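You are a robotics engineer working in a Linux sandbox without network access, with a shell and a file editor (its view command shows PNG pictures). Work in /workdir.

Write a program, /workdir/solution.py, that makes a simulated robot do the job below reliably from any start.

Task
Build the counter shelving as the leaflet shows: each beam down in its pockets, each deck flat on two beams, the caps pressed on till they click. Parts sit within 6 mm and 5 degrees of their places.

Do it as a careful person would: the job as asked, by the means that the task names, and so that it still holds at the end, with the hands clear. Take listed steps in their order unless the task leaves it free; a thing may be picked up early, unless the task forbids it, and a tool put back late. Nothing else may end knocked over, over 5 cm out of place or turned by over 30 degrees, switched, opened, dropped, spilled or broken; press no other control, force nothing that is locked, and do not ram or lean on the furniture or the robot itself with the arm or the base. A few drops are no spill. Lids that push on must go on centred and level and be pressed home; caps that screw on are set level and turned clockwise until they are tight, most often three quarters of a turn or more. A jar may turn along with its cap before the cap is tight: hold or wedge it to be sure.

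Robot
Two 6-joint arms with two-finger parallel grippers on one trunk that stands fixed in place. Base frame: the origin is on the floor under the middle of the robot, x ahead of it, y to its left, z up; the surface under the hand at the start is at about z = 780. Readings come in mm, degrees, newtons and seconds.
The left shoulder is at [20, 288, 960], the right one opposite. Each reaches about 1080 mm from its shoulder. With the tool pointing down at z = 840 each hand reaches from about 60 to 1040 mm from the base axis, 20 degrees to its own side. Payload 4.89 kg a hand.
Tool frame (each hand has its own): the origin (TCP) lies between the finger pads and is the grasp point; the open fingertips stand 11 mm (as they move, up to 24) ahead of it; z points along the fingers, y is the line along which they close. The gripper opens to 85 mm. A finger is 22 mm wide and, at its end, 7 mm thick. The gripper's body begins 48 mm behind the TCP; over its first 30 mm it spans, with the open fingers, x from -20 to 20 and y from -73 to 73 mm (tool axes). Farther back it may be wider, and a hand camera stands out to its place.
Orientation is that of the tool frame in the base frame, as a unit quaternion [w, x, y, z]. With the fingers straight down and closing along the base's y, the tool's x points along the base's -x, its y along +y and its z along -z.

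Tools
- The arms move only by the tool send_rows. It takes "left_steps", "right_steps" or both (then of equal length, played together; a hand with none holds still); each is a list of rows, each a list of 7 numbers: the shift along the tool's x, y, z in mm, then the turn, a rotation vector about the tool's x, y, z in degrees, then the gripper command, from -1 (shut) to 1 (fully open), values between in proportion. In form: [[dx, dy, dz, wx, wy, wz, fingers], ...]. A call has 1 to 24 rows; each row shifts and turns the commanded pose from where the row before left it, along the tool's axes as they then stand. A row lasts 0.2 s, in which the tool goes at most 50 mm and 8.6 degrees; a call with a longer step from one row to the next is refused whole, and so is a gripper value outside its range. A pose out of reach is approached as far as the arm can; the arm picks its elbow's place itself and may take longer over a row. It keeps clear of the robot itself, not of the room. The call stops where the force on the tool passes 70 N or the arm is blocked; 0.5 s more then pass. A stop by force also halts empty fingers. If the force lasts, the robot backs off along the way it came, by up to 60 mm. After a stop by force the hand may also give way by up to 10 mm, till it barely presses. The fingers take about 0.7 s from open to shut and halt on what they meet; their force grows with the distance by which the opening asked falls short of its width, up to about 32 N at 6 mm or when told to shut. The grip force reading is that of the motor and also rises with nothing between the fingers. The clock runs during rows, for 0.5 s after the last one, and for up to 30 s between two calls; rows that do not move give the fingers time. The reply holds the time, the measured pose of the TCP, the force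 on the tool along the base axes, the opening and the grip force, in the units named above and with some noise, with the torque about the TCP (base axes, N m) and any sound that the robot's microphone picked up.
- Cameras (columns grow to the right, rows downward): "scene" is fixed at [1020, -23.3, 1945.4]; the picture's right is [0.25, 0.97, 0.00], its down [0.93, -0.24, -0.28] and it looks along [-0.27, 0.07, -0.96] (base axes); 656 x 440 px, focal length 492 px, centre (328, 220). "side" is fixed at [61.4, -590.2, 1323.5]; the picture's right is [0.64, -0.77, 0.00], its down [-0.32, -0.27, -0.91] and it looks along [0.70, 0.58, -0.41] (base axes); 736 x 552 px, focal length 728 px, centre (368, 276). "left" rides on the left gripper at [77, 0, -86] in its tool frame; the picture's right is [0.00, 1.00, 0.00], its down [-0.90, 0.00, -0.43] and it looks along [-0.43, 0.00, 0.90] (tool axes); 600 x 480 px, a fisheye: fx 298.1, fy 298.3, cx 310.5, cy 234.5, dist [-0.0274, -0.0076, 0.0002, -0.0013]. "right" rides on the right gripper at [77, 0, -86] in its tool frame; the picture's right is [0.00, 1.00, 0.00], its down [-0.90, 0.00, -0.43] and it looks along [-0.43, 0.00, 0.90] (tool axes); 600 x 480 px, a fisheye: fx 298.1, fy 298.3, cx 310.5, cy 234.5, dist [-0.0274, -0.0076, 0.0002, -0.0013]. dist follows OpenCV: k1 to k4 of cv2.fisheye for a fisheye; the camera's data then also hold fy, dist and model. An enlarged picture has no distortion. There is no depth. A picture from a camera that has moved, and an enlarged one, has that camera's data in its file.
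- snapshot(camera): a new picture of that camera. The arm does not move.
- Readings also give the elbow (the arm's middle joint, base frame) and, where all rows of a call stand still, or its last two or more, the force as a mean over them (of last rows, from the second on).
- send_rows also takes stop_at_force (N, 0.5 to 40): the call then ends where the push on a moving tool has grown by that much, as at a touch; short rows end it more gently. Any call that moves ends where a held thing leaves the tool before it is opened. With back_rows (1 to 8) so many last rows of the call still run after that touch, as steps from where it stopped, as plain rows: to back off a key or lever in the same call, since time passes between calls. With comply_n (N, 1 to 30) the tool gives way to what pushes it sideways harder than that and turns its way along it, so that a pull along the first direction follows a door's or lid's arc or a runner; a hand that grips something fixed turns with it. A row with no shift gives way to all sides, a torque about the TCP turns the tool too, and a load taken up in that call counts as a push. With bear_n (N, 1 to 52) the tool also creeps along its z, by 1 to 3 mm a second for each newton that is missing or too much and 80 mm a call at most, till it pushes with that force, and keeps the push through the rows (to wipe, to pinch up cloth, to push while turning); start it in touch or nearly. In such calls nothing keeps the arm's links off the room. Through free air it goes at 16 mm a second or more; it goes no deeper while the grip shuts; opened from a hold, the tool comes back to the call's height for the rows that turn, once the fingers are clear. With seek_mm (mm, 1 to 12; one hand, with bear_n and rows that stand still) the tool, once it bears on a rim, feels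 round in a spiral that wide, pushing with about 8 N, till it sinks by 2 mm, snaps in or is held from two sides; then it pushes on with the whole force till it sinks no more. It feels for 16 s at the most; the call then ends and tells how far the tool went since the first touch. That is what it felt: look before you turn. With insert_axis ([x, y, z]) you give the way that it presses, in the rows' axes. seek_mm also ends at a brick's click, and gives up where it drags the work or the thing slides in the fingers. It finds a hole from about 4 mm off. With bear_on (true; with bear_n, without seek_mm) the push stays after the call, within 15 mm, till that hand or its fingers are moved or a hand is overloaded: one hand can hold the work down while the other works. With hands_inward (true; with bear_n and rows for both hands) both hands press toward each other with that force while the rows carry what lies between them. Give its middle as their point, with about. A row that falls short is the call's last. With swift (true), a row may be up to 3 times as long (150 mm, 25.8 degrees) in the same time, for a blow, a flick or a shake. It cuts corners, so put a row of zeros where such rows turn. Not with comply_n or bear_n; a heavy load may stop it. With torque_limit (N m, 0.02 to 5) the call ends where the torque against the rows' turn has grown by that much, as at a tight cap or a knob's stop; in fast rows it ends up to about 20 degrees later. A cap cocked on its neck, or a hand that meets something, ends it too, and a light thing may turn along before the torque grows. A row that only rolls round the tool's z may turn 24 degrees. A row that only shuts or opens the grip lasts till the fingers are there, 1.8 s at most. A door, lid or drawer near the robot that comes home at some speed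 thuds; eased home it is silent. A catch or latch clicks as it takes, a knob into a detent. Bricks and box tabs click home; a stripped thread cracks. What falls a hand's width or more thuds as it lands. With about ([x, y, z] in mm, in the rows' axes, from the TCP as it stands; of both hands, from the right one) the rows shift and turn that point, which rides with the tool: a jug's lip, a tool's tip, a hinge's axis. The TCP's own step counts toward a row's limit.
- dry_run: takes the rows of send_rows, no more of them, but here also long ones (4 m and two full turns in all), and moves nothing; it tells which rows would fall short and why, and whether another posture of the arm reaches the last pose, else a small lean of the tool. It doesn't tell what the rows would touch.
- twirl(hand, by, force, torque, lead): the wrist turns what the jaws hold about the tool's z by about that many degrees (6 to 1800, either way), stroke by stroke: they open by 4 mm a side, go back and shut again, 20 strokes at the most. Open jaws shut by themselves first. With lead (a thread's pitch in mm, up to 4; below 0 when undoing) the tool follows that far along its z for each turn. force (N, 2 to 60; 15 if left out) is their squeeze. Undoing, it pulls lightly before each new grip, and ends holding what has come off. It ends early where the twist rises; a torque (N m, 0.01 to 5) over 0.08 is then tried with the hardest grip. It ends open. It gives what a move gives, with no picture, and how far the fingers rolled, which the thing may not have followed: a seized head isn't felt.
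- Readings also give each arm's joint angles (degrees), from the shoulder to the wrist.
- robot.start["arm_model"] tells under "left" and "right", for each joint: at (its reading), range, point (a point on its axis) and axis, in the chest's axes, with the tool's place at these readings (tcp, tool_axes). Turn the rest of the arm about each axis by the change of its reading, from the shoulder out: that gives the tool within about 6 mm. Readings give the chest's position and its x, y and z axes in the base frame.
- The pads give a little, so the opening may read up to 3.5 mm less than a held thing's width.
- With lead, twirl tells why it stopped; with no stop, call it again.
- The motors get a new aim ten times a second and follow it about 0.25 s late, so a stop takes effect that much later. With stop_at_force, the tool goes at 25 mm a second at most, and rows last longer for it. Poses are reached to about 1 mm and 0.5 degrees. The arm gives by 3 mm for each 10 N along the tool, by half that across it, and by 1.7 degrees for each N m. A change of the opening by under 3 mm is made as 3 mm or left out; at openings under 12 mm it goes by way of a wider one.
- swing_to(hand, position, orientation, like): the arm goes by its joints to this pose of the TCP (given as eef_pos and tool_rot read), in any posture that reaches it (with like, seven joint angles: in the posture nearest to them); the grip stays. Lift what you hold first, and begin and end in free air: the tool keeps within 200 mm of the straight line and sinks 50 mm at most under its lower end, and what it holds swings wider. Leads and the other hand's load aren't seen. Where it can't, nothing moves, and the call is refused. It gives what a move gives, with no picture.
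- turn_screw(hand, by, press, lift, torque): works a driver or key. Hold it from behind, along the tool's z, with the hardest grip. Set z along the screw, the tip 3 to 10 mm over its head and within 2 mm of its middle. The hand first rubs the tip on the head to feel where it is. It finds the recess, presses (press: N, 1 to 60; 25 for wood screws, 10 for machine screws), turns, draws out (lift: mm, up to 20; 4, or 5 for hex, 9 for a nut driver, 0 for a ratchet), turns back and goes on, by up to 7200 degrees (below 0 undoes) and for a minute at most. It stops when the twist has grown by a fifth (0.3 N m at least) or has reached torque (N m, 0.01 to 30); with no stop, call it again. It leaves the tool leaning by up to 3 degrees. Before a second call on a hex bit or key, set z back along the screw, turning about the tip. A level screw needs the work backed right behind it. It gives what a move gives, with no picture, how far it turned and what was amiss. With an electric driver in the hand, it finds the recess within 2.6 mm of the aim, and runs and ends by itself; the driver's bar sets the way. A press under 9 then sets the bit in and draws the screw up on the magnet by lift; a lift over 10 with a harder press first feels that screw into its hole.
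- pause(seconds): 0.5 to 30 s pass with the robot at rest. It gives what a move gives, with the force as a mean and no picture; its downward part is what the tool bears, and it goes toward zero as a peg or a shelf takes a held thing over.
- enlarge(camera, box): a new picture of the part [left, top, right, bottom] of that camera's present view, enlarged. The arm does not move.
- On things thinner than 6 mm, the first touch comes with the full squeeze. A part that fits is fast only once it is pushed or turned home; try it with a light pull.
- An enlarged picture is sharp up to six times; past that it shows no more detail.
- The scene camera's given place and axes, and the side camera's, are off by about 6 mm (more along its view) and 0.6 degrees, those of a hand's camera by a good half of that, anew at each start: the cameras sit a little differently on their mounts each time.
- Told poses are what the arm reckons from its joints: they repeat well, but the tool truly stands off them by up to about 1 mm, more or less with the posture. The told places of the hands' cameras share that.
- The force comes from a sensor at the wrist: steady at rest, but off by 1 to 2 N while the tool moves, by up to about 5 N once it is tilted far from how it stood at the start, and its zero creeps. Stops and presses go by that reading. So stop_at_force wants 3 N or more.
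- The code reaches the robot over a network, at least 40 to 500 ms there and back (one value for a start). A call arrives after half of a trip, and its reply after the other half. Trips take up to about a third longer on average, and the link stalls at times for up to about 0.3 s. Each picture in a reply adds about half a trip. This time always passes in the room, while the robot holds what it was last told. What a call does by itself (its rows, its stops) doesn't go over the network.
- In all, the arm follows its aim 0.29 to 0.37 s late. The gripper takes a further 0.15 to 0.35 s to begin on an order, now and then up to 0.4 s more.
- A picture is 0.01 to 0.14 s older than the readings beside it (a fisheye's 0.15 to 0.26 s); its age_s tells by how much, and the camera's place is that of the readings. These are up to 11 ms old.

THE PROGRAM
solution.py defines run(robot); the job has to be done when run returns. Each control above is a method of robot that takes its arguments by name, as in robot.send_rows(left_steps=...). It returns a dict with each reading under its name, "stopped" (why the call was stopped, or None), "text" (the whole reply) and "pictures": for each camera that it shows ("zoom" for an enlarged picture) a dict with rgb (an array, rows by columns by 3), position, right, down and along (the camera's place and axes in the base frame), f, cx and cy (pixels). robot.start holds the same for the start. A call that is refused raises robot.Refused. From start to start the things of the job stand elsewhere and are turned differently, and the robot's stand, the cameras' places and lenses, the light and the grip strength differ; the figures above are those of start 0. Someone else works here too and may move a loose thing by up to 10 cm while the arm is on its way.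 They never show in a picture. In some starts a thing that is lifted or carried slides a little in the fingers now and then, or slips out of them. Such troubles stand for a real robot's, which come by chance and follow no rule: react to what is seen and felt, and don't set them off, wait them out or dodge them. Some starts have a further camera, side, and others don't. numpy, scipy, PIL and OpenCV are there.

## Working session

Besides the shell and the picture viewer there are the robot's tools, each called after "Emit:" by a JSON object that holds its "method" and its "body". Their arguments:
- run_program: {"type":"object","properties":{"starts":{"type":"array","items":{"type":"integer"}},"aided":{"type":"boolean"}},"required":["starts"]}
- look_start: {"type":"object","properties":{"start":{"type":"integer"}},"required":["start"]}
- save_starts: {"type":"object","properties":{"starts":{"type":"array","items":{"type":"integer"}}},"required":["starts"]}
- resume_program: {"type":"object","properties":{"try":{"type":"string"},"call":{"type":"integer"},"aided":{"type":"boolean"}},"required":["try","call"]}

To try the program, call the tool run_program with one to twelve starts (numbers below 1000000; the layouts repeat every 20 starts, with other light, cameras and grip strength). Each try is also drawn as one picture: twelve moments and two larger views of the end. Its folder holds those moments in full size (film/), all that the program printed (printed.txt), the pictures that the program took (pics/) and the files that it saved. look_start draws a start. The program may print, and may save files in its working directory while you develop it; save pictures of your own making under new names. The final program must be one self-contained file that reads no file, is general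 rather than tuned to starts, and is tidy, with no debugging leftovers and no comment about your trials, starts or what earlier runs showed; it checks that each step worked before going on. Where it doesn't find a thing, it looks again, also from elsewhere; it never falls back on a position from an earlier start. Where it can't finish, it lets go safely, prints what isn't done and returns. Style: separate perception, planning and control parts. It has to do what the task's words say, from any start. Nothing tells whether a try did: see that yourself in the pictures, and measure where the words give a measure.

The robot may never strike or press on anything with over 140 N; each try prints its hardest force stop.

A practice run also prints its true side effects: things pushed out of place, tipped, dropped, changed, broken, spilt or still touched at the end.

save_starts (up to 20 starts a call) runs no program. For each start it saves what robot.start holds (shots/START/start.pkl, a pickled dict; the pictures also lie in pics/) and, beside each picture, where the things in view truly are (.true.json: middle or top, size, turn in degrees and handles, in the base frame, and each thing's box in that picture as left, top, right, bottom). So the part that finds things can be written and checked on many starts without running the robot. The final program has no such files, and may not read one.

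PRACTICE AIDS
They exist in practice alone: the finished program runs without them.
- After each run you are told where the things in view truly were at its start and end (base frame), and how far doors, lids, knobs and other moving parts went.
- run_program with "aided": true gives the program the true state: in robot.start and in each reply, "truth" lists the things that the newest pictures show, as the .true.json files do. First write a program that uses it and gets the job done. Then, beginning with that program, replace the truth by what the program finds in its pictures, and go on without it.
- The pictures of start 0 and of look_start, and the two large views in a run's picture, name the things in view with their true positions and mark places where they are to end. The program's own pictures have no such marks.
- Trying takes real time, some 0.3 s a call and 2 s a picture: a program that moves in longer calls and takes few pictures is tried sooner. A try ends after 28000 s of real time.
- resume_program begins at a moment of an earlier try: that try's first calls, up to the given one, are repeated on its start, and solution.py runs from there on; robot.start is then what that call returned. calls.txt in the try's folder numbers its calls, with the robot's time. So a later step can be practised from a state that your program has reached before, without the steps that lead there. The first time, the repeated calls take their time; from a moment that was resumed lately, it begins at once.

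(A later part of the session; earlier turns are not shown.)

```bash
cd /workdir; cat src/n_handle.py
```

```text
# ---------------------------------------------------------------- control: handling parts

ENTRY = {POST: SOCKET_DEPTH, BEAM: POCKET_HEIGHT, DECK: DECK_CLEAT, CAP: CAP_HEIGHT - CAP_ROOF}
DRAG_PRESS, GIVE = 8.0, 0.5


class Handler:
    """Takes parts, draws them nearer, lays them down and builds them in."""

    def __init__(self, rig, lookout):
        self.rig, self.lookout = rig, lookout

    @property
    def scene(self):
        return self.lookout.scene

    def travel(self, arm, T, opening=None):
        solids = self.scene.solids()
        arm.other.park(solids)
        if opening is not None:
            arm.back_off(solids)
            arm.set_opening(opening)
        q = arm.kinematics.posture(T)
        if q is None or not arm.go(q, solids):
            raise Trouble(f"the {arm.side} arm has no way there")

    @contextlib.contextmanager
    def attempt(self, arm, T):
        """Notes a failure at the tool pose T, and then backs the hand out the way it came."""
        try:
            yield
        except Trouble:
            self.scene.failures.append(T)
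            arm.retrace()
            raise

    def take(self, pick):
        arm, part, planned = pick.arm, pick.part, pick.T
        with self.attempt(arm, planned):
            self.travel(arm, shifted(planned, pick.back), pick.opening)
        self.lookout.glance(part, arm)
        T = pick.T
        with self.attempt(arm, T):
            arm.reach(shifted(T, 28 * unit(pick.back)), 14.0)
            stopped = arm.reach(T, 5.0, stop_at_force=6)
            log("approach", stopped, inv(T) @ arm.T, arm.force)
            if stopped and gap(arm.T, T)[0] > 3:
                raise Trouble(f"the fingers met something on the way to a {part.shape.kind}")
            self.lift(pick, [shifted(P, T[:3, 3] - planned[:3, 3]) for P in pick.lifts])
        if pick.pull is None:
            self.lookout.find_load(arm)
        else:
            self.pull_free(arm, pick.pull)

    def pull_free(self, arm, way):
        """Pulls the held part out of a wedge and lets go. If it sits tight, the other hand holds the tray down."""
        start, helper = arm.T, arm.other
        try:
            if not self.pull(arm, start, way, 12, 20):
                hold = tray_hold(self.scene, helper, start[:3, 3], way)
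                if hold is None:
                    raise Trouble("no hand can hold the tray")
                with self.attempt(helper, hold):
                    self.travel(helper, shifted(hold, 25 * Z), 0)
                    self.touch(helper, hold)
                    self.press(helper, 48)
                    self.rig.shaken = True
                    self.pull(arm, start, way, 46, 600)
                helper.straight(shifted(helper.T, 30 * Z), 10.0, 1)
        finally:
            if arm.load:
                self.scene.loose.append(arm.held())
                self.scene.failures.append(start)
                self.release(arm)

    def pull(self, arm, start, way, most, patience):
        """Pulls steadily with up to so much force, for so many seconds at most. Tells whether the part came free."""
        along, unloaded, until = unit(way), arm.force, self.rig.time + patience
        left, drag = np.linalg.norm(way), 0.0
        while self.rig.time < until and (left > 0 or drag > 8 and left > -30):
            step = np.clip(GIVE * (most - drag), 0, 2.5)
            if arm.straight(shifted(arm.aim, step * along), 2.5, 2 if step > 1.5 else 16):
                break
            left, drag = (way - (arm.T - start)[:3, 3]) @ along, (unloaded - arm.force) @ along
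            log("  pull", left, drag, arm.force, arm.other.force, arm.other.T[:3, 3])
        arm.straight(arm.T, 5.0, 2)
        return left <= 0 and drag <= 8

    def lift(self, pick, poses):
        """Shuts the fingers on a part and draws it out; puts it back if it doesn't come."""
        arm, part, grasp, mark = pick.arm, pick.part, pick.grasp, len(pick.arm.trail)
        try:
            arm.set_opening(0)
            log("shut", arm.width, grasp.width, arm.force, arm.reading("gripper_force"))
            if not -4.0 < arm.width - grasp.width < 5.0:
                raise Trouble(f"the fingers didn't shut on a {part.shape.kind}")
            self.scene.loose.remove(part)
            arm.load, arm.grip = Thing(part.shape, grasp.held), arm.width
            for P in poses:
                arm.creep(P, 12.0)
            log("lifted", arm.width, arm.force)
            if not -4.0 < arm.width - grasp.width < 1.5:
                raise Trouble(f"a {part.shape.kind} lies askew in the fingers")
        except Lost:
            raise
        except Trouble:
            arm.retrace(mark)
            if arm.load:
                self.scene.loose.append(part)
            arm.load = None
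            arm.set_opening(pick.opening)
            raise

    def release(self, arm):
        arm.load = None
        arm.set_opening(arm.width + 14)
        arm.straight(arm.aim @ pose(-30 * Z), 5.0, 1, stop_at_force=8)
        arm.trail = []

    def put_down(self, arm, placing):
        above, down = (P @ inv(arm.load.T) for P in placing.poses)
        with self.attempt(arm, down):
            self.travel(arm, above)
            self.lookout.find_load(arm)
            down = placing.poses[-1] @ inv(arm.load.T)
            arm.creep(shifted(down, 35 * Z))
            stopped = arm.reach(shifted(down, -10 * Z), 4.0, stop_at_force=5)
            log("put down", stopped, arm.T[2, 3] - down[2, 3])
            if arm.T[2, 3] - down[2, 3] > 15:
                raise Trouble(f"something lies where a {arm.load.shape.kind} was to go")
        self.scene.loose.append(arm.held())
        self.release(arm)

    def drag(self, drag):
        """Moves a part along with the shut fingertips or a held beam. Returns the pose that it should then have."""
        arm, part, planned = drag.arm, drag.part, drag.part.T
        with self.attempt(arm, drag.tools[0]):
            self.travel(arm, shifted(drag.tools[0], 12 * Z), 0)
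        self.lookout.glance(part, arm)
        tools = [shifted(T, (part.at - planned[:3, 3]) * (1, 1, 0)) for T in drag.tools]
        with self.attempt(arm, drag.tools[0]):
            arm.creep(shifted(tools[0], 10 * Z))
            done = self.draw(arm, tools) if drag.pressed else self.push(arm, tools)
        arm.straight(shifted(arm.T, 12 * Z - 6 * (not drag.pressed) * unit(tools[-1][:3, 3] - tools[0][:3, 3])), 5.0, 1, stop_at_force=8)
        self.scene.failures.append(drag.tools[0])
        self.scene.drag_goals[part] = drag.goals
        return blend(planned, drag.end, done)

    def draw(self, arm, tools):
        """Presses on a part from above and keeps that press along the tool poses. Returns the share of the way that it held."""
        arm.rest()
        unloaded = arm.force
        stopped = arm.reach(shifted(tools[0], -12 * Z), 2.0, 1, stop_at_force=3)
        log("touch", bool(stopped), arm.T[:3, 3] - tools[0][:3, 3], arm.force - unloaded)
        if not stopped:
            raise Trouble("the fingertips didn't meet the part that they were to draw")
        arm.straight(shifted(arm.aim, -DRAG_PRESS * GIVE * Z), 2.0, 2)
        level = arm.T[2, 3]
        for done, (A, B) in enumerate(zip(tools, tools[1:])):
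            push = arm.force - unloaded
            log("  drag", done, arm.T[:3, 3] - tools[0][:3, 3], push)
            rise = np.clip(0.7 * GIVE * (push[2] - DRAG_PRESS), -3, 3)
            if np.linalg.norm(push[:2]) > 12 or arm.T[2, 3] < level - 7 \
                    or arm.straight(shifted(arm.aim, B[:3, 3] - A[:3, 3] + rise * Z), 5.0, 2, stop_at_force=14):
                return max(done - 1, 0) / (len(tools) - 1)
        return 1.0

    def push(self, arm, tools):
        """Sets the fingertips down beside a part and pushes it along. Returns the share of the way that it went."""
        if arm.reach(tools[0], 2.0, 1, stop_at_force=4):
            if arm.T[2, 3] > tools[0][2, 3] + 3:
                raise Trouble("the fingertips met something beside the part that they were to push")
            arm.straight(shifted(arm.T, 2 * Z), 2.0, 1)
        way = (tools[-1][:3, 3] - tools[0][:3, 3]) * (1, 1, 0)
        stopped = arm.straight(shifted(arm.aim, way), 5.0, 2, stop_at_force=8)
        log("push", bool(stopped), arm.T[:3, 3] - tools[0][:3, 3], way, arm.force)
        return float(np.clip((arm.T[:3, 3] - tools[0][:3, 3]) @ way / (way @ way), 0, 1))

    def look_at_work(self, arm, watched, close):
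        """Pictures of the shelving and the held part, by the working hand and by the one that watches."""
        whole, spots = [thing.corners() for thing in self.scene.shelving()], []
        if arm.load:
            held = arm.held()
            whole.append(padded(held.spheres()[::4, :3], 15))
            spots = [padded(spot, 22) for spot in apply(held.T, SIGHTS[held.shape]) if close and arm.sees(spot)]
        return (self.lookout.pictures_of(arm, np.vstack(whole), *spots[:1]),
                self.lookout.pictures_of(arm.other, np.vstack(whole)) if watched else [])

    def locate(self, arm, slot, watched, close):
        """Finds the shelving and the held part anew."""
        views, side_views = self.look_at_work(arm, watched, close)
        self.lookout.find_shelving(views, side_views)
        if not self.lookout.find_load(arm, views + side_views):
            raise Trouble(f"the {slot} isn't where the fingers took it")

    def align(self, arm, slot, offsets, grip, watched, close):
        """Brings the held part to the first of the poses, given from its seat, that were planned for this grip."""
        for _ in range(3):
            self.locate(arm, slot, watched, close)
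            poses = [self.scene.seat(slot) @ offset for offset in offsets]
            slid = np.greater(gap(inv(grip), inv(arm.load.T)), (2.5, 1.5)).any()
            if slid and not Planner(self.scene, arm.held(), [arm]).placing(arm, held_grasp(arm), poses, 0.0, slot):
                raise Trouble(f"the {slot} has slid too far in the fingers")
            distance, angle = gap(arm.held().T, poses[0])
            log("align", poses[0][:3, 3] - arm.held().at, angle, slid)
            arm.creep(poses[0] @ inv(arm.load.T), 5.0, 4.0)
            if distance < 2.5 and angle < 1.5:
                return

    def descend(self, arm, slot, offset, watched):
        """Lowers the held part onto its seat, with more force only once it has entered. Tells whether it got there."""
        def height():
            return arm.held().at[2] - (self.scene.seat(slot) @ offset)[2, 3]

        margin = 4 if slot.shape is CAP else 2.5
        for force in (6, 12, 20):
            stopped = arm.reach(shifted(self.scene.seat(slot) @ offset, -7 * Z) @ inv(arm.load.T), 3.0, 1, stop_at_force=force)
            log("descend", force, bool(stopped), arm.held().at - (self.scene.seat(slot) @ offset)[:3, 3], arm.force, arm.reading("wrist_torque"))
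            if abs(height()) > margin and force < 20:
                self.locate(arm, slot, watched, False)
                log("  then", height())
            if not stopped or height() < margin or height() > ENTRY[slot.shape] - 4:
                break
        if not stopped:
            arm.straight(arm.T, 5.0, 1)
        return -4 < height() < margin

    def press(self, arm, most):
        """Presses straight down, harder step by step, till a click is heard. Tells whether there was one."""
        start, heard = arm.aim, len(self.rig.sounds)
        for depth in np.arange(2.5, 40, 2.5):
            stopped = arm.straight(shifted(start, -depth * Z), 2.5, 2)
            log("  press", depth, arm.T[2, 3] - start[2, 3], arm.force, self.rig.sounds[heard:])
            if stopped or self.clicked(heard) or arm.force[2] > most or arm.T[2, 3] < start[2, 3] - 12:
                break
        return self.clicked(heard)

    def clicked(self, since):
        return any("snap" in sound or "click" in sound for sound in self.rig.sounds[since:])

    def insert(self, arm, placing):
        slot, heard, grip = placing.slot, len(self.rig.sounds), arm.load.T
        offsets = [inv(self.scene.seat(slot)) @ P for P in placing.poses]
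        tools = [P @ inv(arm.load.T) for P in placing.poses]
        with self.attempt(arm, tools[-1]):
            self.travel(arm, tools[0])
            points = np.vstack([apply(placing.poses[k], WATCHED[slot.shape]) for k in (0, -2, -1)])
            watched = self.lookout.watch(arm, [tools[-1] @ pose(-45 * Z), *tools], points)
            log("watched", watched, (arm.other.T @ CAMERA_MOUNT)[:3, 3] - placing.poses[-1][:3, 3])
            self.align(arm, slot, offsets, grip, watched, False)
            for k in range(1, len(offsets) - 1):
                arm.creep(self.scene.seat(slot) @ offsets[k] @ inv(arm.load.T), 5.0)
                self.align(arm, slot, offsets[k:], grip, watched, True)
            for retries in (2, 1, 0):
                mark = len(arm.trail)
                if self.descend(arm, slot, offsets[-1], watched):
                    break
                if not retries:
                    raise Trouble(f"the {slot} doesn't go in")
                arm.retrace(mark)
                self.align(arm, slot, offsets[-2:], grip, watched, True)
        if slot.shape is CAP and not self.clicked(heard):
            self.press(arm, 36)
            arm.straight(arm.T, 5.0, 2)
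        self.release(arm)
        views, side_views = self.look_at_work(arm, watched, False)
        self.lookout.find_shelving(views, side_views, [Thing(slot.shape, self.scene.seat(slot) @ offsets[-1])])
        seat = self.scene.seat(slot) @ offsets[-1]
        if not self.lookout.seated(slot, seat, views + side_views):
            raise Trouble(f"the {slot} isn't in its place")
        self.scene.built[slot] = Thing(slot.shape, seat)
        if slot.shape is CAP and not self.clicked(heard):
            self.scene.unclicked.append(slot)

    def press_home(self, slot):
        """Presses a cap that sits on its post with the shut fingertips. Tells whether it clicked."""
        top = apply(self.scene.built[slot].T, CAP_HEIGHT / 2 * Z)
        plan = fingertip_press(self.scene, self.lookout.free_arms, top)
        if not plan:
            raise Trouble(f"no hand can press on the {slot}")
        arm, T = plan
        with self.attempt(arm, T):
            self.travel(arm, shifted(T, 25 * Z), 0)
            self.lookout.find_shelving(self.look_at_work(arm, False, False)[0])
            self.touch(arm, shifted(T, apply(self.scene.built[slot].T, CAP_HEIGHT / 2 * Z) - top))
            clicked = self.press(arm, 56)
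        arm.straight(shifted(arm.T, 30 * Z), 10.0, 1)
        return clicked

    def touch(self, arm, T):
        """Lowers the hand till its fingertips meet what should lie under them at this pose."""
        arm.creep(shifted(T, 12 * Z))
        if not arm.reach(shifted(T, -8 * Z), 3.0, 1, stop_at_force=5):
            raise Trouble("the fingertips didn't meet what they were to press")
```

```bash
cd /workdir; cat src/h_plans.py
```

```text
# ---------------------------------------------------------------- planning: the scene and the places of the parts

TABLE = Shape("table", [block((BENCH_EDGE, 900), (-1300, 1300), (-400, -MAT_THICKNESS))])
TRUNK = Shape("trunk", [block((-200, 150), (-600, 600), (0, 830))])
ACROSS = rot(Z, 90)
LONGEST_LEVER = 70.0
COUNTS = {POST: 4, BEAM: 6, DECK: 3, CAP: 4}


class Scene:
    """What is known of the bench: the fixtures, the loose parts and the parts already built in."""

    def __init__(self, tray, stand, base):
        self.tray, self.stand, self.base = tray, stand, base
        self.table = Thing(TABLE, pose((*tray.at[:2], TABLE_Z + MAT_THICKNESS), tray.T[:3, :3]))
        self.loose, self.built, self.clutter = [], {}, None
        self.failures, self.unclicked, self.drag_goals = [], [], {}

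    def things(self, *without):
        every = [self.tray, self.stand, self.base, *self.loose, *self.built.values()]
        return [thing for thing in every if thing and not any(thing is other for other in without)]

    def solids(self, *without):
        return Solids([self.table, Thing(TRUNK, np.eye(4)), *self.things(*without)], self.clutter)

    def open_slots(self, *shapes):
        """The empty slots of the leaflet's first unfinished step, or of the first that takes one of these shapes."""
        steps = ([slot for slot in step if slot not in self.built and slot.shape in (shapes or COUNTS)] for step in leaflet())
        return next(filter(None, steps), [])

    def failure_cost(self, T):
        """Grows with each time that the hand has failed near this pose."""
        return sum(25 for distance, angle in (gap(T, F) for F in self.failures) if distance < 18 and angle < 22)

    def level_under(self, points):
        """Height of the mat or the table under points, or None if they aren't all well within one of them."""
        around = padded(points, 6) * (1, 1, 0) + (TABLE_Z + 4) * Z
        on_mat = Solids.distances(Thing(MATS, self.tray.T).planes(), around).min(1) <= 0
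        if apply(inv(self.table.T), around)[:, 0].min() < BENCH_EDGE + 20 or on_mat.any() != on_mat.all():
            return None
        return TABLE_Z + MAT_THICKNESS * on_mat.all()

    def floats(self, part, *without):
        """Whether nothing that is known would bear a part in this pose."""
        return self.solids(*without).clearance(part.spheres() - (0, 0, 4, 0), 1) > -0.5

    def shelving(self):
        return [self.base, *self.built.values()]

    def move_tray(self, T):
        change = T @ inv(self.tray.T)
        for thing in [self.tray, *(part for part in self.loose if self.level_under(part.at) != TABLE_Z)]:
            thing.T = change @ thing.T

    def move_shelving(self, T):
        change = T @ inv(self.base.T)
        for thing in self.shelving():
            thing.T = change @ thing.T

    def posts_of(self, slot):
        """The standing posts that carry what goes into a slot, by their own slots."""
        return {other: post for other, post in self.built.items() if other.shape is POST and slot.shape is not POST
                and slot.i in (0, other.i) and slot.j in (0, other.j)}

    def seat(self, slot):
        """The pose of a slot, with the lean that its posts have."""
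        local, posts = slot.local, self.posts_of(slot)
        if posts:
            up = (slot.local[2, 3] - POST_LENGTH / 2) * Z
            leans = np.array([apply(inv(self.base.T) @ post.T, up) - apply(other.local, up) for other, post in posts.items()])
            skew = 0.0 if slot.j else -np.mean(leans[:, 0] * [other.j for other in posts]) / SOCKET_Y
            local = pose(local[:3, 3] + leans.mean(0), rot(Z, math.degrees(skew)) @ local[:3, :3])
        return self.base.T @ local


class Slot:
    """The place of one part in the shelving. i tells front (-1) or rear (1), j right (-1) or left (1)."""

    def __init__(self, shape, i=0, j=0, level=0):
        self.shape, self.i, self.j, self.level = shape, i, j, level
        floor = POCKET_FLOOR + level * LEVEL_PITCH
        height = {POST: POST_LENGTH / 2, BEAM: floor + BEAM_HEIGHT / 2, DECK: floor + BEAM_HEIGHT,
                  CAP: POST_LENGTH + CAP_ROOF - CAP_HEIGHT / 2}[shape]
        self.local = pose((i * SOCKET_X, j * SOCKET_Y, height), ACROSS)

    def __eq__(self, other):
        return str(self) == str(other)

    def __hash__(self):
        return hash(str(self))

    def __str__(self):
        words = [("front", "", "rear")[self.i + 1], ("right", "", "left")[self.j + 1], self.shape.kind]
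        return " ".join(word for word in words if word) + (f" of level {self.level + 1}" if self.shape in (BEAM, DECK) else "")

    def routes(self):
        """Ways in, as shifts from the seat in the base plate's axes: from free air, over a hover, to the seat."""
        top = POST_LENGTH + 35 - self.local[2, 3]
        if self.shape is POST:
            return [[75 * Z, 41 * Z, 0 * Z]]
        if self.shape is DECK:
            return [[top * Z, 16 * Z, 0 * Z]]
        if self.shape is CAP:
            return [[65 * Z, 24 * Z, 0 * Z]]
        inward, over = -self.i * X, 26 * Z
        return [[36 * inward + max(top, 50) * Z, 36 * inward + over, 15 * inward + over, over, 0 * Z],
                [-70 * inward + over, -15 * inward + over, over, 0 * Z]]


def leaflet():
    """The steps in the leaflet's order; the slots of one step may be filled in any order."""
    corners = [(1, 1), (1, -1), (-1, 1), (-1, -1)]
    steps = [[Slot(POST, i, j) for i, j in corners]]
    for level in range(3):
        steps += [[Slot(BEAM, i, 0, level) for i in (1, -1)], [Slot(DECK, 0, 0, level)]]
    return steps + [[Slot(CAP, i, j) for i, j in corners]]


# ---------------------------------------------------------------- planning: grasps

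class Grasp:
    """A tool pose in a part's frame. A skew grasp turns the part as the fingers shut, to end as held."""

    def __init__(self, T, width, cost, spot, held=None, opening=None):
        self.T, self.width, self.cost, self.spot = T, width, cost, spot
        self.held = inv(T) if held is None else held
        self.opening = opening or width + 16

    def firm(self, part):
        """Whether the fingers can hold the part against its weight without letting it swing."""
        return part.shape is not POST or np.linalg.norm(part.T[:2, :3] @ self.spot) < LONGEST_LEVER

    def skewed(self, axis, degrees):
        about = pose(self.spot) @ pose(rotation=rot(axis, degrees)) @ pose(-self.spot)
        opening = self.opening + 24 * math.tan(math.radians(abs(degrees)))
        return Grasp(about @ self.T, self.width, self.cost + 10 + abs(degrees), self.spot, self.held, opening)


def held_grasp(arm):
    """The grasp that a hand has on its load, as last seen."""
    return Grasp(inv(arm.load.T), round(arm.width + 1), 0.0, None)


def pinches(closing, width, approaches, spots, bites, tilts, cost=0.0):
    """Grasps whose pads reach a bite (mm) beyond a spot, for each tilt in the plane of the pads."""
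    for approach, spot, bite, tilt, roll in itertools.product(approaches, spots, bites, tilts, (1, -1)):
        z = rot(closing, tilt) @ approach
        tip = spot + (bite - 11 * abs(math.sin(math.radians(tilt)))) * approach
        yield Grasp(pose(tip - fingertip(width) * z, axes_zy(z, roll * closing)), width,
                    cost + 0.6 * (max(bites) - bite) + 0.15 * min(np.linalg.norm(spot), 80) + 0.03 * abs(tilt), spot)


def both(*values):
    return sorted({sign * value for value in values for sign in (1, -1)})


@functools.lru_cache(None)
def grasps_of(shape):
    if shape is POST:
        spots, tilts = [z * Z for z in (-116, -100, -84, -28, -19, -10, 47, 56, 65, 117)], both(0, 15, 30, 42, 54)
        grasps = [*pinches(X, 20, (Y, -Y), spots, (5, 10), tilts),
                  *pinches(Y, 14, (X, -X), spots + [z * Z for z in (-55, 0, 20, 95)], (3, 9), tilts),
                  *pinches(Y, 14, [-Z], [125 * Z], [30], both(0, 15, 30, 45))]
    elif shape is BEAM:
        spots = [x * X for x in both(0, 12, 24, 45, 70)]
        grasps = [*pinches(Y, 8, [-Z], spots, (1, 7), both(0, 12, 24, 40)),
                  *pinches(Y, 8, [Z], spots, (1, 7), both(0, 24)),
                  *pinches(Z, 22, (Y, -Y), spots, (2.5, 7), both(0, 12, 24), 10)]
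    elif shape is DECK:
        grasps = [*pinches(X, 5, [-Z], [(0, y, 17) for y in both(0, 12, 24)], [9], both(0, 10, 20, 32, 45))]
    else:
        tilts = both(0, 15, 30, 45)
        grasps = [*pinches(Y, 20, (Z, -Z), [0 * Z], [5], tilts), *pinches(Y, 20, (X, -X), [0 * Z], (3, 9), tilts),
                  *pinches(X, 26, (Z, -Z), [0 * Z], [5], tilts, 2), *pinches(X, 26, (Y, -Y), [0 * Z], [6], tilts, 2),
                  *pinches(Z, 18, (X, -X, Y, -Y), [0 * Z], [6], tilts, 8)]
    own = Solids([Thing(shape, np.eye(4))])
    return [g for g in grasps if own.clearance(moved(g.T, hand_spheres(g.width + 4))) > 1.2]


@functools.lru_cache(None)
def skew_grasps_of(shape):
    if shape is not POST:
        return []
    skews = [g.skewed(axis, degrees) for g in grasps_of(shape) for degrees in both(15) if abs(g.spot[2]) < LONGEST_LEVER
             for axis in (Z, np.cross(Z, g.T[:3, 1]))]
    own = Solids([Thing(shape, np.eye(4))])
    return [g for g in skews if own.clearance(moved(g.T, hand_spheres(round(g.opening)))) > 2.5]


SIGHTS = {POST: [(0, 0, -132)], BEAM: [(s * 98, 0, -14) for s in (-1, 1)],
          DECK: [(s * 84, t * 40, -8) for s in (-1, 1) for t in (-1, 1)], CAP: [(0, 0, -22)]}


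@functools.lru_cache(None)
def sight_cost(shape, grasp):
    """Nothing if the hand's camera sees where the held part meets its seat."""
    points = apply(grasp.held, SIGHTS[shape])
    local = apply(inv(CAMERA_MOUNT), points)
    off = np.degrees(np.arctan2(np.linalg.norm(local[:, :2] * (0.8, 1), axis=1), local[:, 2]))
    off[Solids([Thing(hand_shape(grasp.width), np.eye(4))]).hide(CAMERA_MOUNT[:3, 3], points)] = 90
    return float(np.clip(2 * (off.min() - 36), 0, 20))


class Pick:
    """A way to take a part: the arm, the grasp, the fingers' opening, and the tool's ways to it and out with it.

    A part that is wedged isn't lifted, but only pulled free."""

    def __init__(self, arm, part, grasp, opening, cost):
        self.arm, self.part, self.grasp, self.opening, self.cost = arm, part, grasp, opening, cost
        self.back = self.lifts = self.pull = None

    @property
    def T(self):
        return self.part.T @ self.grasp.T


class Placing:
    """A way to put a held part down: the part's poses along the route, and the slot if it has one."""

    def __init__(self, poses, cost, slot=None):
        self.poses, self.cost, self.slot = poses, cost, slot


def comfort_cost(q, kinematics):
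    """Grows as a posture nears a joint's end, the stretched elbow or the wrist's dead point."""
    margin = np.minimum(q - kinematics.LOW, kinematics.HIGH - q)
    margin[4] = min(margin[4], q[4] - 14)
    return float(np.maximum(12 - margin, 0).sum())


def room_cost(room):
    return 1.5 * max(7 - room, 0) + 4 * max(2.5 - room, 0) if room > 0.5 else math.inf


RESTING = {POST: [(rot(X, s * 90), 7.0) for s in (1, -1)] + [(rot(Y, s * 90), 22.0) for s in (1, -1)],
           BEAM: [(np.eye(3), 11.0)] + [(rot(X, s * 90), 4.0) for s in (1, -1)], DECK: [(np.eye(3), DECK_CLEAT)],
           CAP: [(np.eye(3), 9.0)] + [(rot(axis, s * 90), height) for axis, height in ((X, 10.0), (Y, 13.0)) for s in (1, -1)]}


class Planner:
    """Chooses grasps and routes for one part among the other things of the scene."""

    def __init__(self, scene, part, arms):
        self.scene, self.part, self.arms, self.slots = scene, part, arms, scene.open_slots(part.shape)
        self.solids, self.fixed = scene.solids(part), scene.solids(part, *scene.loose)
        self.near = Solids([t for t in scene.things(part) if t is not scene.tray] + [Thing(FITTINGS, scene.tray.T)], scene.clutter)
        self.floor = Solids([scene.table, Thing(MATS, scene.tray.T)])
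        self.insertions = {}

    def supposing(self, T):
        """The same planner, were the part to lie at another pose."""
        other = copy.copy(self)
        other.part = Thing(self.part.shape, T)
        return other

    def space(self, arm, opening, load=None):
        return Space(arm.kinematics, self.solids, arm.parked_other, opening, load)

    def hand(self, opening):
        return hand_spheres(round(opening))

    def hand_room(self, T, opening):
        """The hand's clearance, where a finger's width over the table is as good as plenty."""
        hand = moved(T, self.hand(opening))
        low = self.floor.clearance(hand, 10)
        return min(self.near.clearance(hand, 10), 10 if low > 1 else low - 1)

    def reachable(self, grasps):
        """Yields a pick for each grasp that an arm can reach and shut."""
        for grasp in grasps:
            T = self.part.T @ grasp.T
            if T[2, 2] > 0.1 or T[2, 3] - 100 * T[2, 2] < TABLE_Z + 40 or not grasp.firm(self.part):
                continue
            postures = [(arm, arm.kinematics.posture(T)) for arm in self.arms]
            postures = [(arm, q) for arm, q in postures if q is not None]
            shut = self.hand_room(T, grasp.width) if postures else -1
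            if shut > 0.5:
                cost, opening = min((room_cost(min(shut, self.hand_room(T, grasp.opening - less))) + 1.5 * less, grasp.opening - less)
                                    for less in (0, 8))
                cost += grasp.cost + 8 * max(0.6 + T[2, 2], 0) + self.scene.failure_cost(T)
                yield from (Pick(arm, self.part, grasp, opening, cost + comfort_cost(q, arm.kinematics)) for arm, q in postures if cost < 1e3)

    def picks(self, grasps):
        return sorted(self.reachable(grasps), key=lambda pick: pick.cost)

    def complete(self, pick):
        """Finds the way to the grasp and the way out with the part. Tells whether there are such."""
        if pick.lifts is None:
            space, T = self.space(pick.arm, pick.opening), pick.T
            within = np.eye(3) - np.outer(T[:3, 1], T[:3, 1])
            ways = [unit(within @ side - T[:3, 2]) for side in (0 * Z, Z, 0.6 * T[:3, 0], -0.6 * T[:3, 0])]
            backs = (far * way for far in (70, 35) for way in ways)
            pick.back = next((back for back in backs if self.passable(space, [T, shifted(T, back)], pick.opening, 0.5)), None)
            pick.lifts = [] if pick.back is None else self.way_out(pick, self.solids)
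            if pick.back is not None and not pick.lifts:
                pick.lifts, pick.cost = self.way_out(pick, self.fixed), pick.cost + 40
        return bool(pick.lifts)

    def passable(self, space, poses, opening, need):
        """Whether the arm can follow straight lines through tool poses with that much room for the hand."""
        for A, B in zip(poses, poses[1:]):
            postures = space.line(A, B, 12.0)
            if postures is None or min(space.arm_room(q) for q in postures[::3] + postures[-1:]) < 3:
                return False
            if any(self.hand_room(blend(A, B, t), opening) < need for t in np.linspace(0, 1, len(postures))):
                return False
        return True

    def way_out(self, pick, obstacles):
        """Tool poses that bring the part from where it lies, past the obstacles, into free air."""
        T, grasp = pick.T, pick.grasp
        load = Thing(self.part.shape, grasp.held)
        space, body = self.space(pick.arm, grasp.width, load), moved(T, load.spheres())
        need, clutter = min(obstacles.clearance(body), 0) - 1.0, self.scene.clutter
        berth = np.minimum(clutter.gaps(body), 12) - 4
        if need < -9:
            return []

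        @functools.lru_cache(None)
        def clear(a, b):
            shifts = np.linspace((*a, 0), (*b, 0), 2 + int(math.dist(a, b) / 8))[:0:-1]
            return all(obstacles.clearance(body + shift, 5) > need and (clutter.gaps(body + shift) > berth).all() for shift in shifts)

        home = unit((pick.arm.shoulder - T[:3, 3]) * (1, 1, 0))
        along = (T @ grasp.held)[:3, :3] @ LENGTHS.get(self.part.shape, X)
        along = along * np.sign(along @ (T[:3, 3] - (T @ grasp.held)[:3, 3] - 100 * T[:3, 2]))
        routes = [[60 * Z], [15 * Z, 60 * Z + 25 * home], [10 * Z, 50 * Z + 60 * home]]
        for far in (30, 70, 120, 180, 250):
            for way in (along, home, -Y, Y, unit(home - Y), unit(home + Y)):
                routes += [[up * Z, up * Z + far * way, 60 * Z + far * way + 20 * home] for up in (4, 18, 45)]
        for route in routes:
            poses, corners = [shifted(T, shift) for shift in route], [(0, 0, 0), *map(tuple, route)]
            if all(map(clear, corners, corners[1:])) and space.load_room(poses[-1], 10) > 8 \
                    and self.passable(space, [T, *poses], grasp.width, 0.3):
                pick.cost += 0.04 * np.linalg.norm(route[-1])
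                return poses
        return []

    def placing(self, arm, grasp, poses, cost, slot=None):
        """The placing through these poses of the part, if hand and arm have room for it; else None."""
        tools, opening = [P @ inv(grasp.held) for P in poses], grasp.width + 12
        space = self.space(arm, opening)
        q = space.posture(tools[-1])
        room = -1 if q is None else self.hand_room(tools[-1], opening)
        if room < 1 or not self.passable(space, tools, grasp.width, 2.0 if slot else 0.5):
            return None
        if not self.passable(space, [tools[-1], tools[-1] @ pose(-30 * Z)], opening, 1):
            return None
        return Placing(poses, cost + room_cost(room) + comfort_cost(q, arm.kinematics) + self.scene.failure_cost(tools[-1]), slot)

    def insertion(self, arm, grasp):
        """The best way to build the part in with this grasp, or None."""
        if (arm, grasp) not in self.insertions:
            found = []
            for rank, slot in enumerate(self.slots):
                seat = self.scene.seat(slot)
                for symmetry, route in itertools.product(slot.shape.symmetries, slot.routes()):
                    poses = [shifted(seat, self.scene.base.T[:3, :3] @ shift) @ symmetry for shift in route]
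                    found.append(self.placing(arm, grasp, poses, 7 * rank + sight_cost(slot.shape, grasp), slot))
            self.insertions[arm, grasp] = min(filter(None, found), key=lambda placing: placing.cost, default=None)
        return self.insertions[arm, grasp]

    def direct(self, grasps, limit=np.inf):
        """The best pick whose grasp also builds the part in, with the cost of both, or None."""
        best = None
        for pick in self.picks(grasps):
            if pick.cost + sight_cost(self.part.shape, pick.grasp) < limit:
                placing = self.insertion(pick.arm, pick.grasp)
                if placing and pick.cost + placing.cost < limit and self.complete(pick) and pick.cost + placing.cost < limit:
                    best, limit = pick, pick.cost + placing.cost
        return best and (limit, best)

    def free_places(self):
        """The poses in which the part can rest elsewhere: first those with much room around, the nearest first."""
        shape, shelving, found = self.part.shape, Solids(self.scene.shelving()), []
        middle = self.scene.tray.at[1]
        for spot in sheet((560, 940), (middle - 700, middle + 700), 45):
            if self.near.clearance(np.array([[*spot[:2], TABLE_Z + 16, 6.0]])) < 8:
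                continue
            for (R, height), yaw in itertools.product(RESTING[shape], range(0, 360, 30)):
                T = pose(spot + height * Z, rot(Z, yaw) @ R)
                level = self.scene.level_under(apply(T, shape.solids[0]))
                if level:
                    body = moved(shifted(T, level * Z), shape.spheres[::3])
                    room = min(self.near.clearance(body, 26), shelving.clearance(body, 78) / 3)
                    if room > 9:
                        found.append((np.linalg.norm((spot - self.part.at)[:2]) - 25 * room + 15 * height, shifted(T, level * Z)))
        return [T for _, T in sorted(found, key=lambda place: place[0])]

    def put_downs(self, arm, grasp, drop=0.0):
        """Yields ways to lay the part down with this grasp."""
        placings = (self.placing(arm, grasp, [shifted(T, 45 * Z), shifted(T, drop * Z)], 0.0) for T in self.free_places)
        return (placing for placing in placings if placing and placing.cost < 15)

    def staging(self, arm, grasp):
        """The put-down after which the part is best taken again to be built in, or None."""
        best, lowest = None, np.inf
        for count, placing in enumerate(itertools.islice(self.put_downs(arm, grasp), 0, 200, 5)):
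            plan = self.supposing(placing.poses[-1]).direct(grasps_of(self.part.shape), min(lowest, 70))
            cost = plan[0] if plan else 100 - 20 * placing.poses[-1][2, 2]
            if cost < lowest:
                best, lowest = placing, cost
            if lowest < 25 + 2 * count:
                break
        return best or next(self.put_downs(arm, grasp, 6.0), None)

    def removal(self, grasps):
        """The best pick after which the part can be laid down elsewhere, with its cost, or None."""
        picks = (pick for pick in self.picks(grasps)[:50] if any(self.put_downs(pick.arm, pick.grasp)) and self.complete(pick))
        return min(((pick.cost, pick) for pick in itertools.islice(picks, 5)), key=lambda option: option[0], default=None)
```

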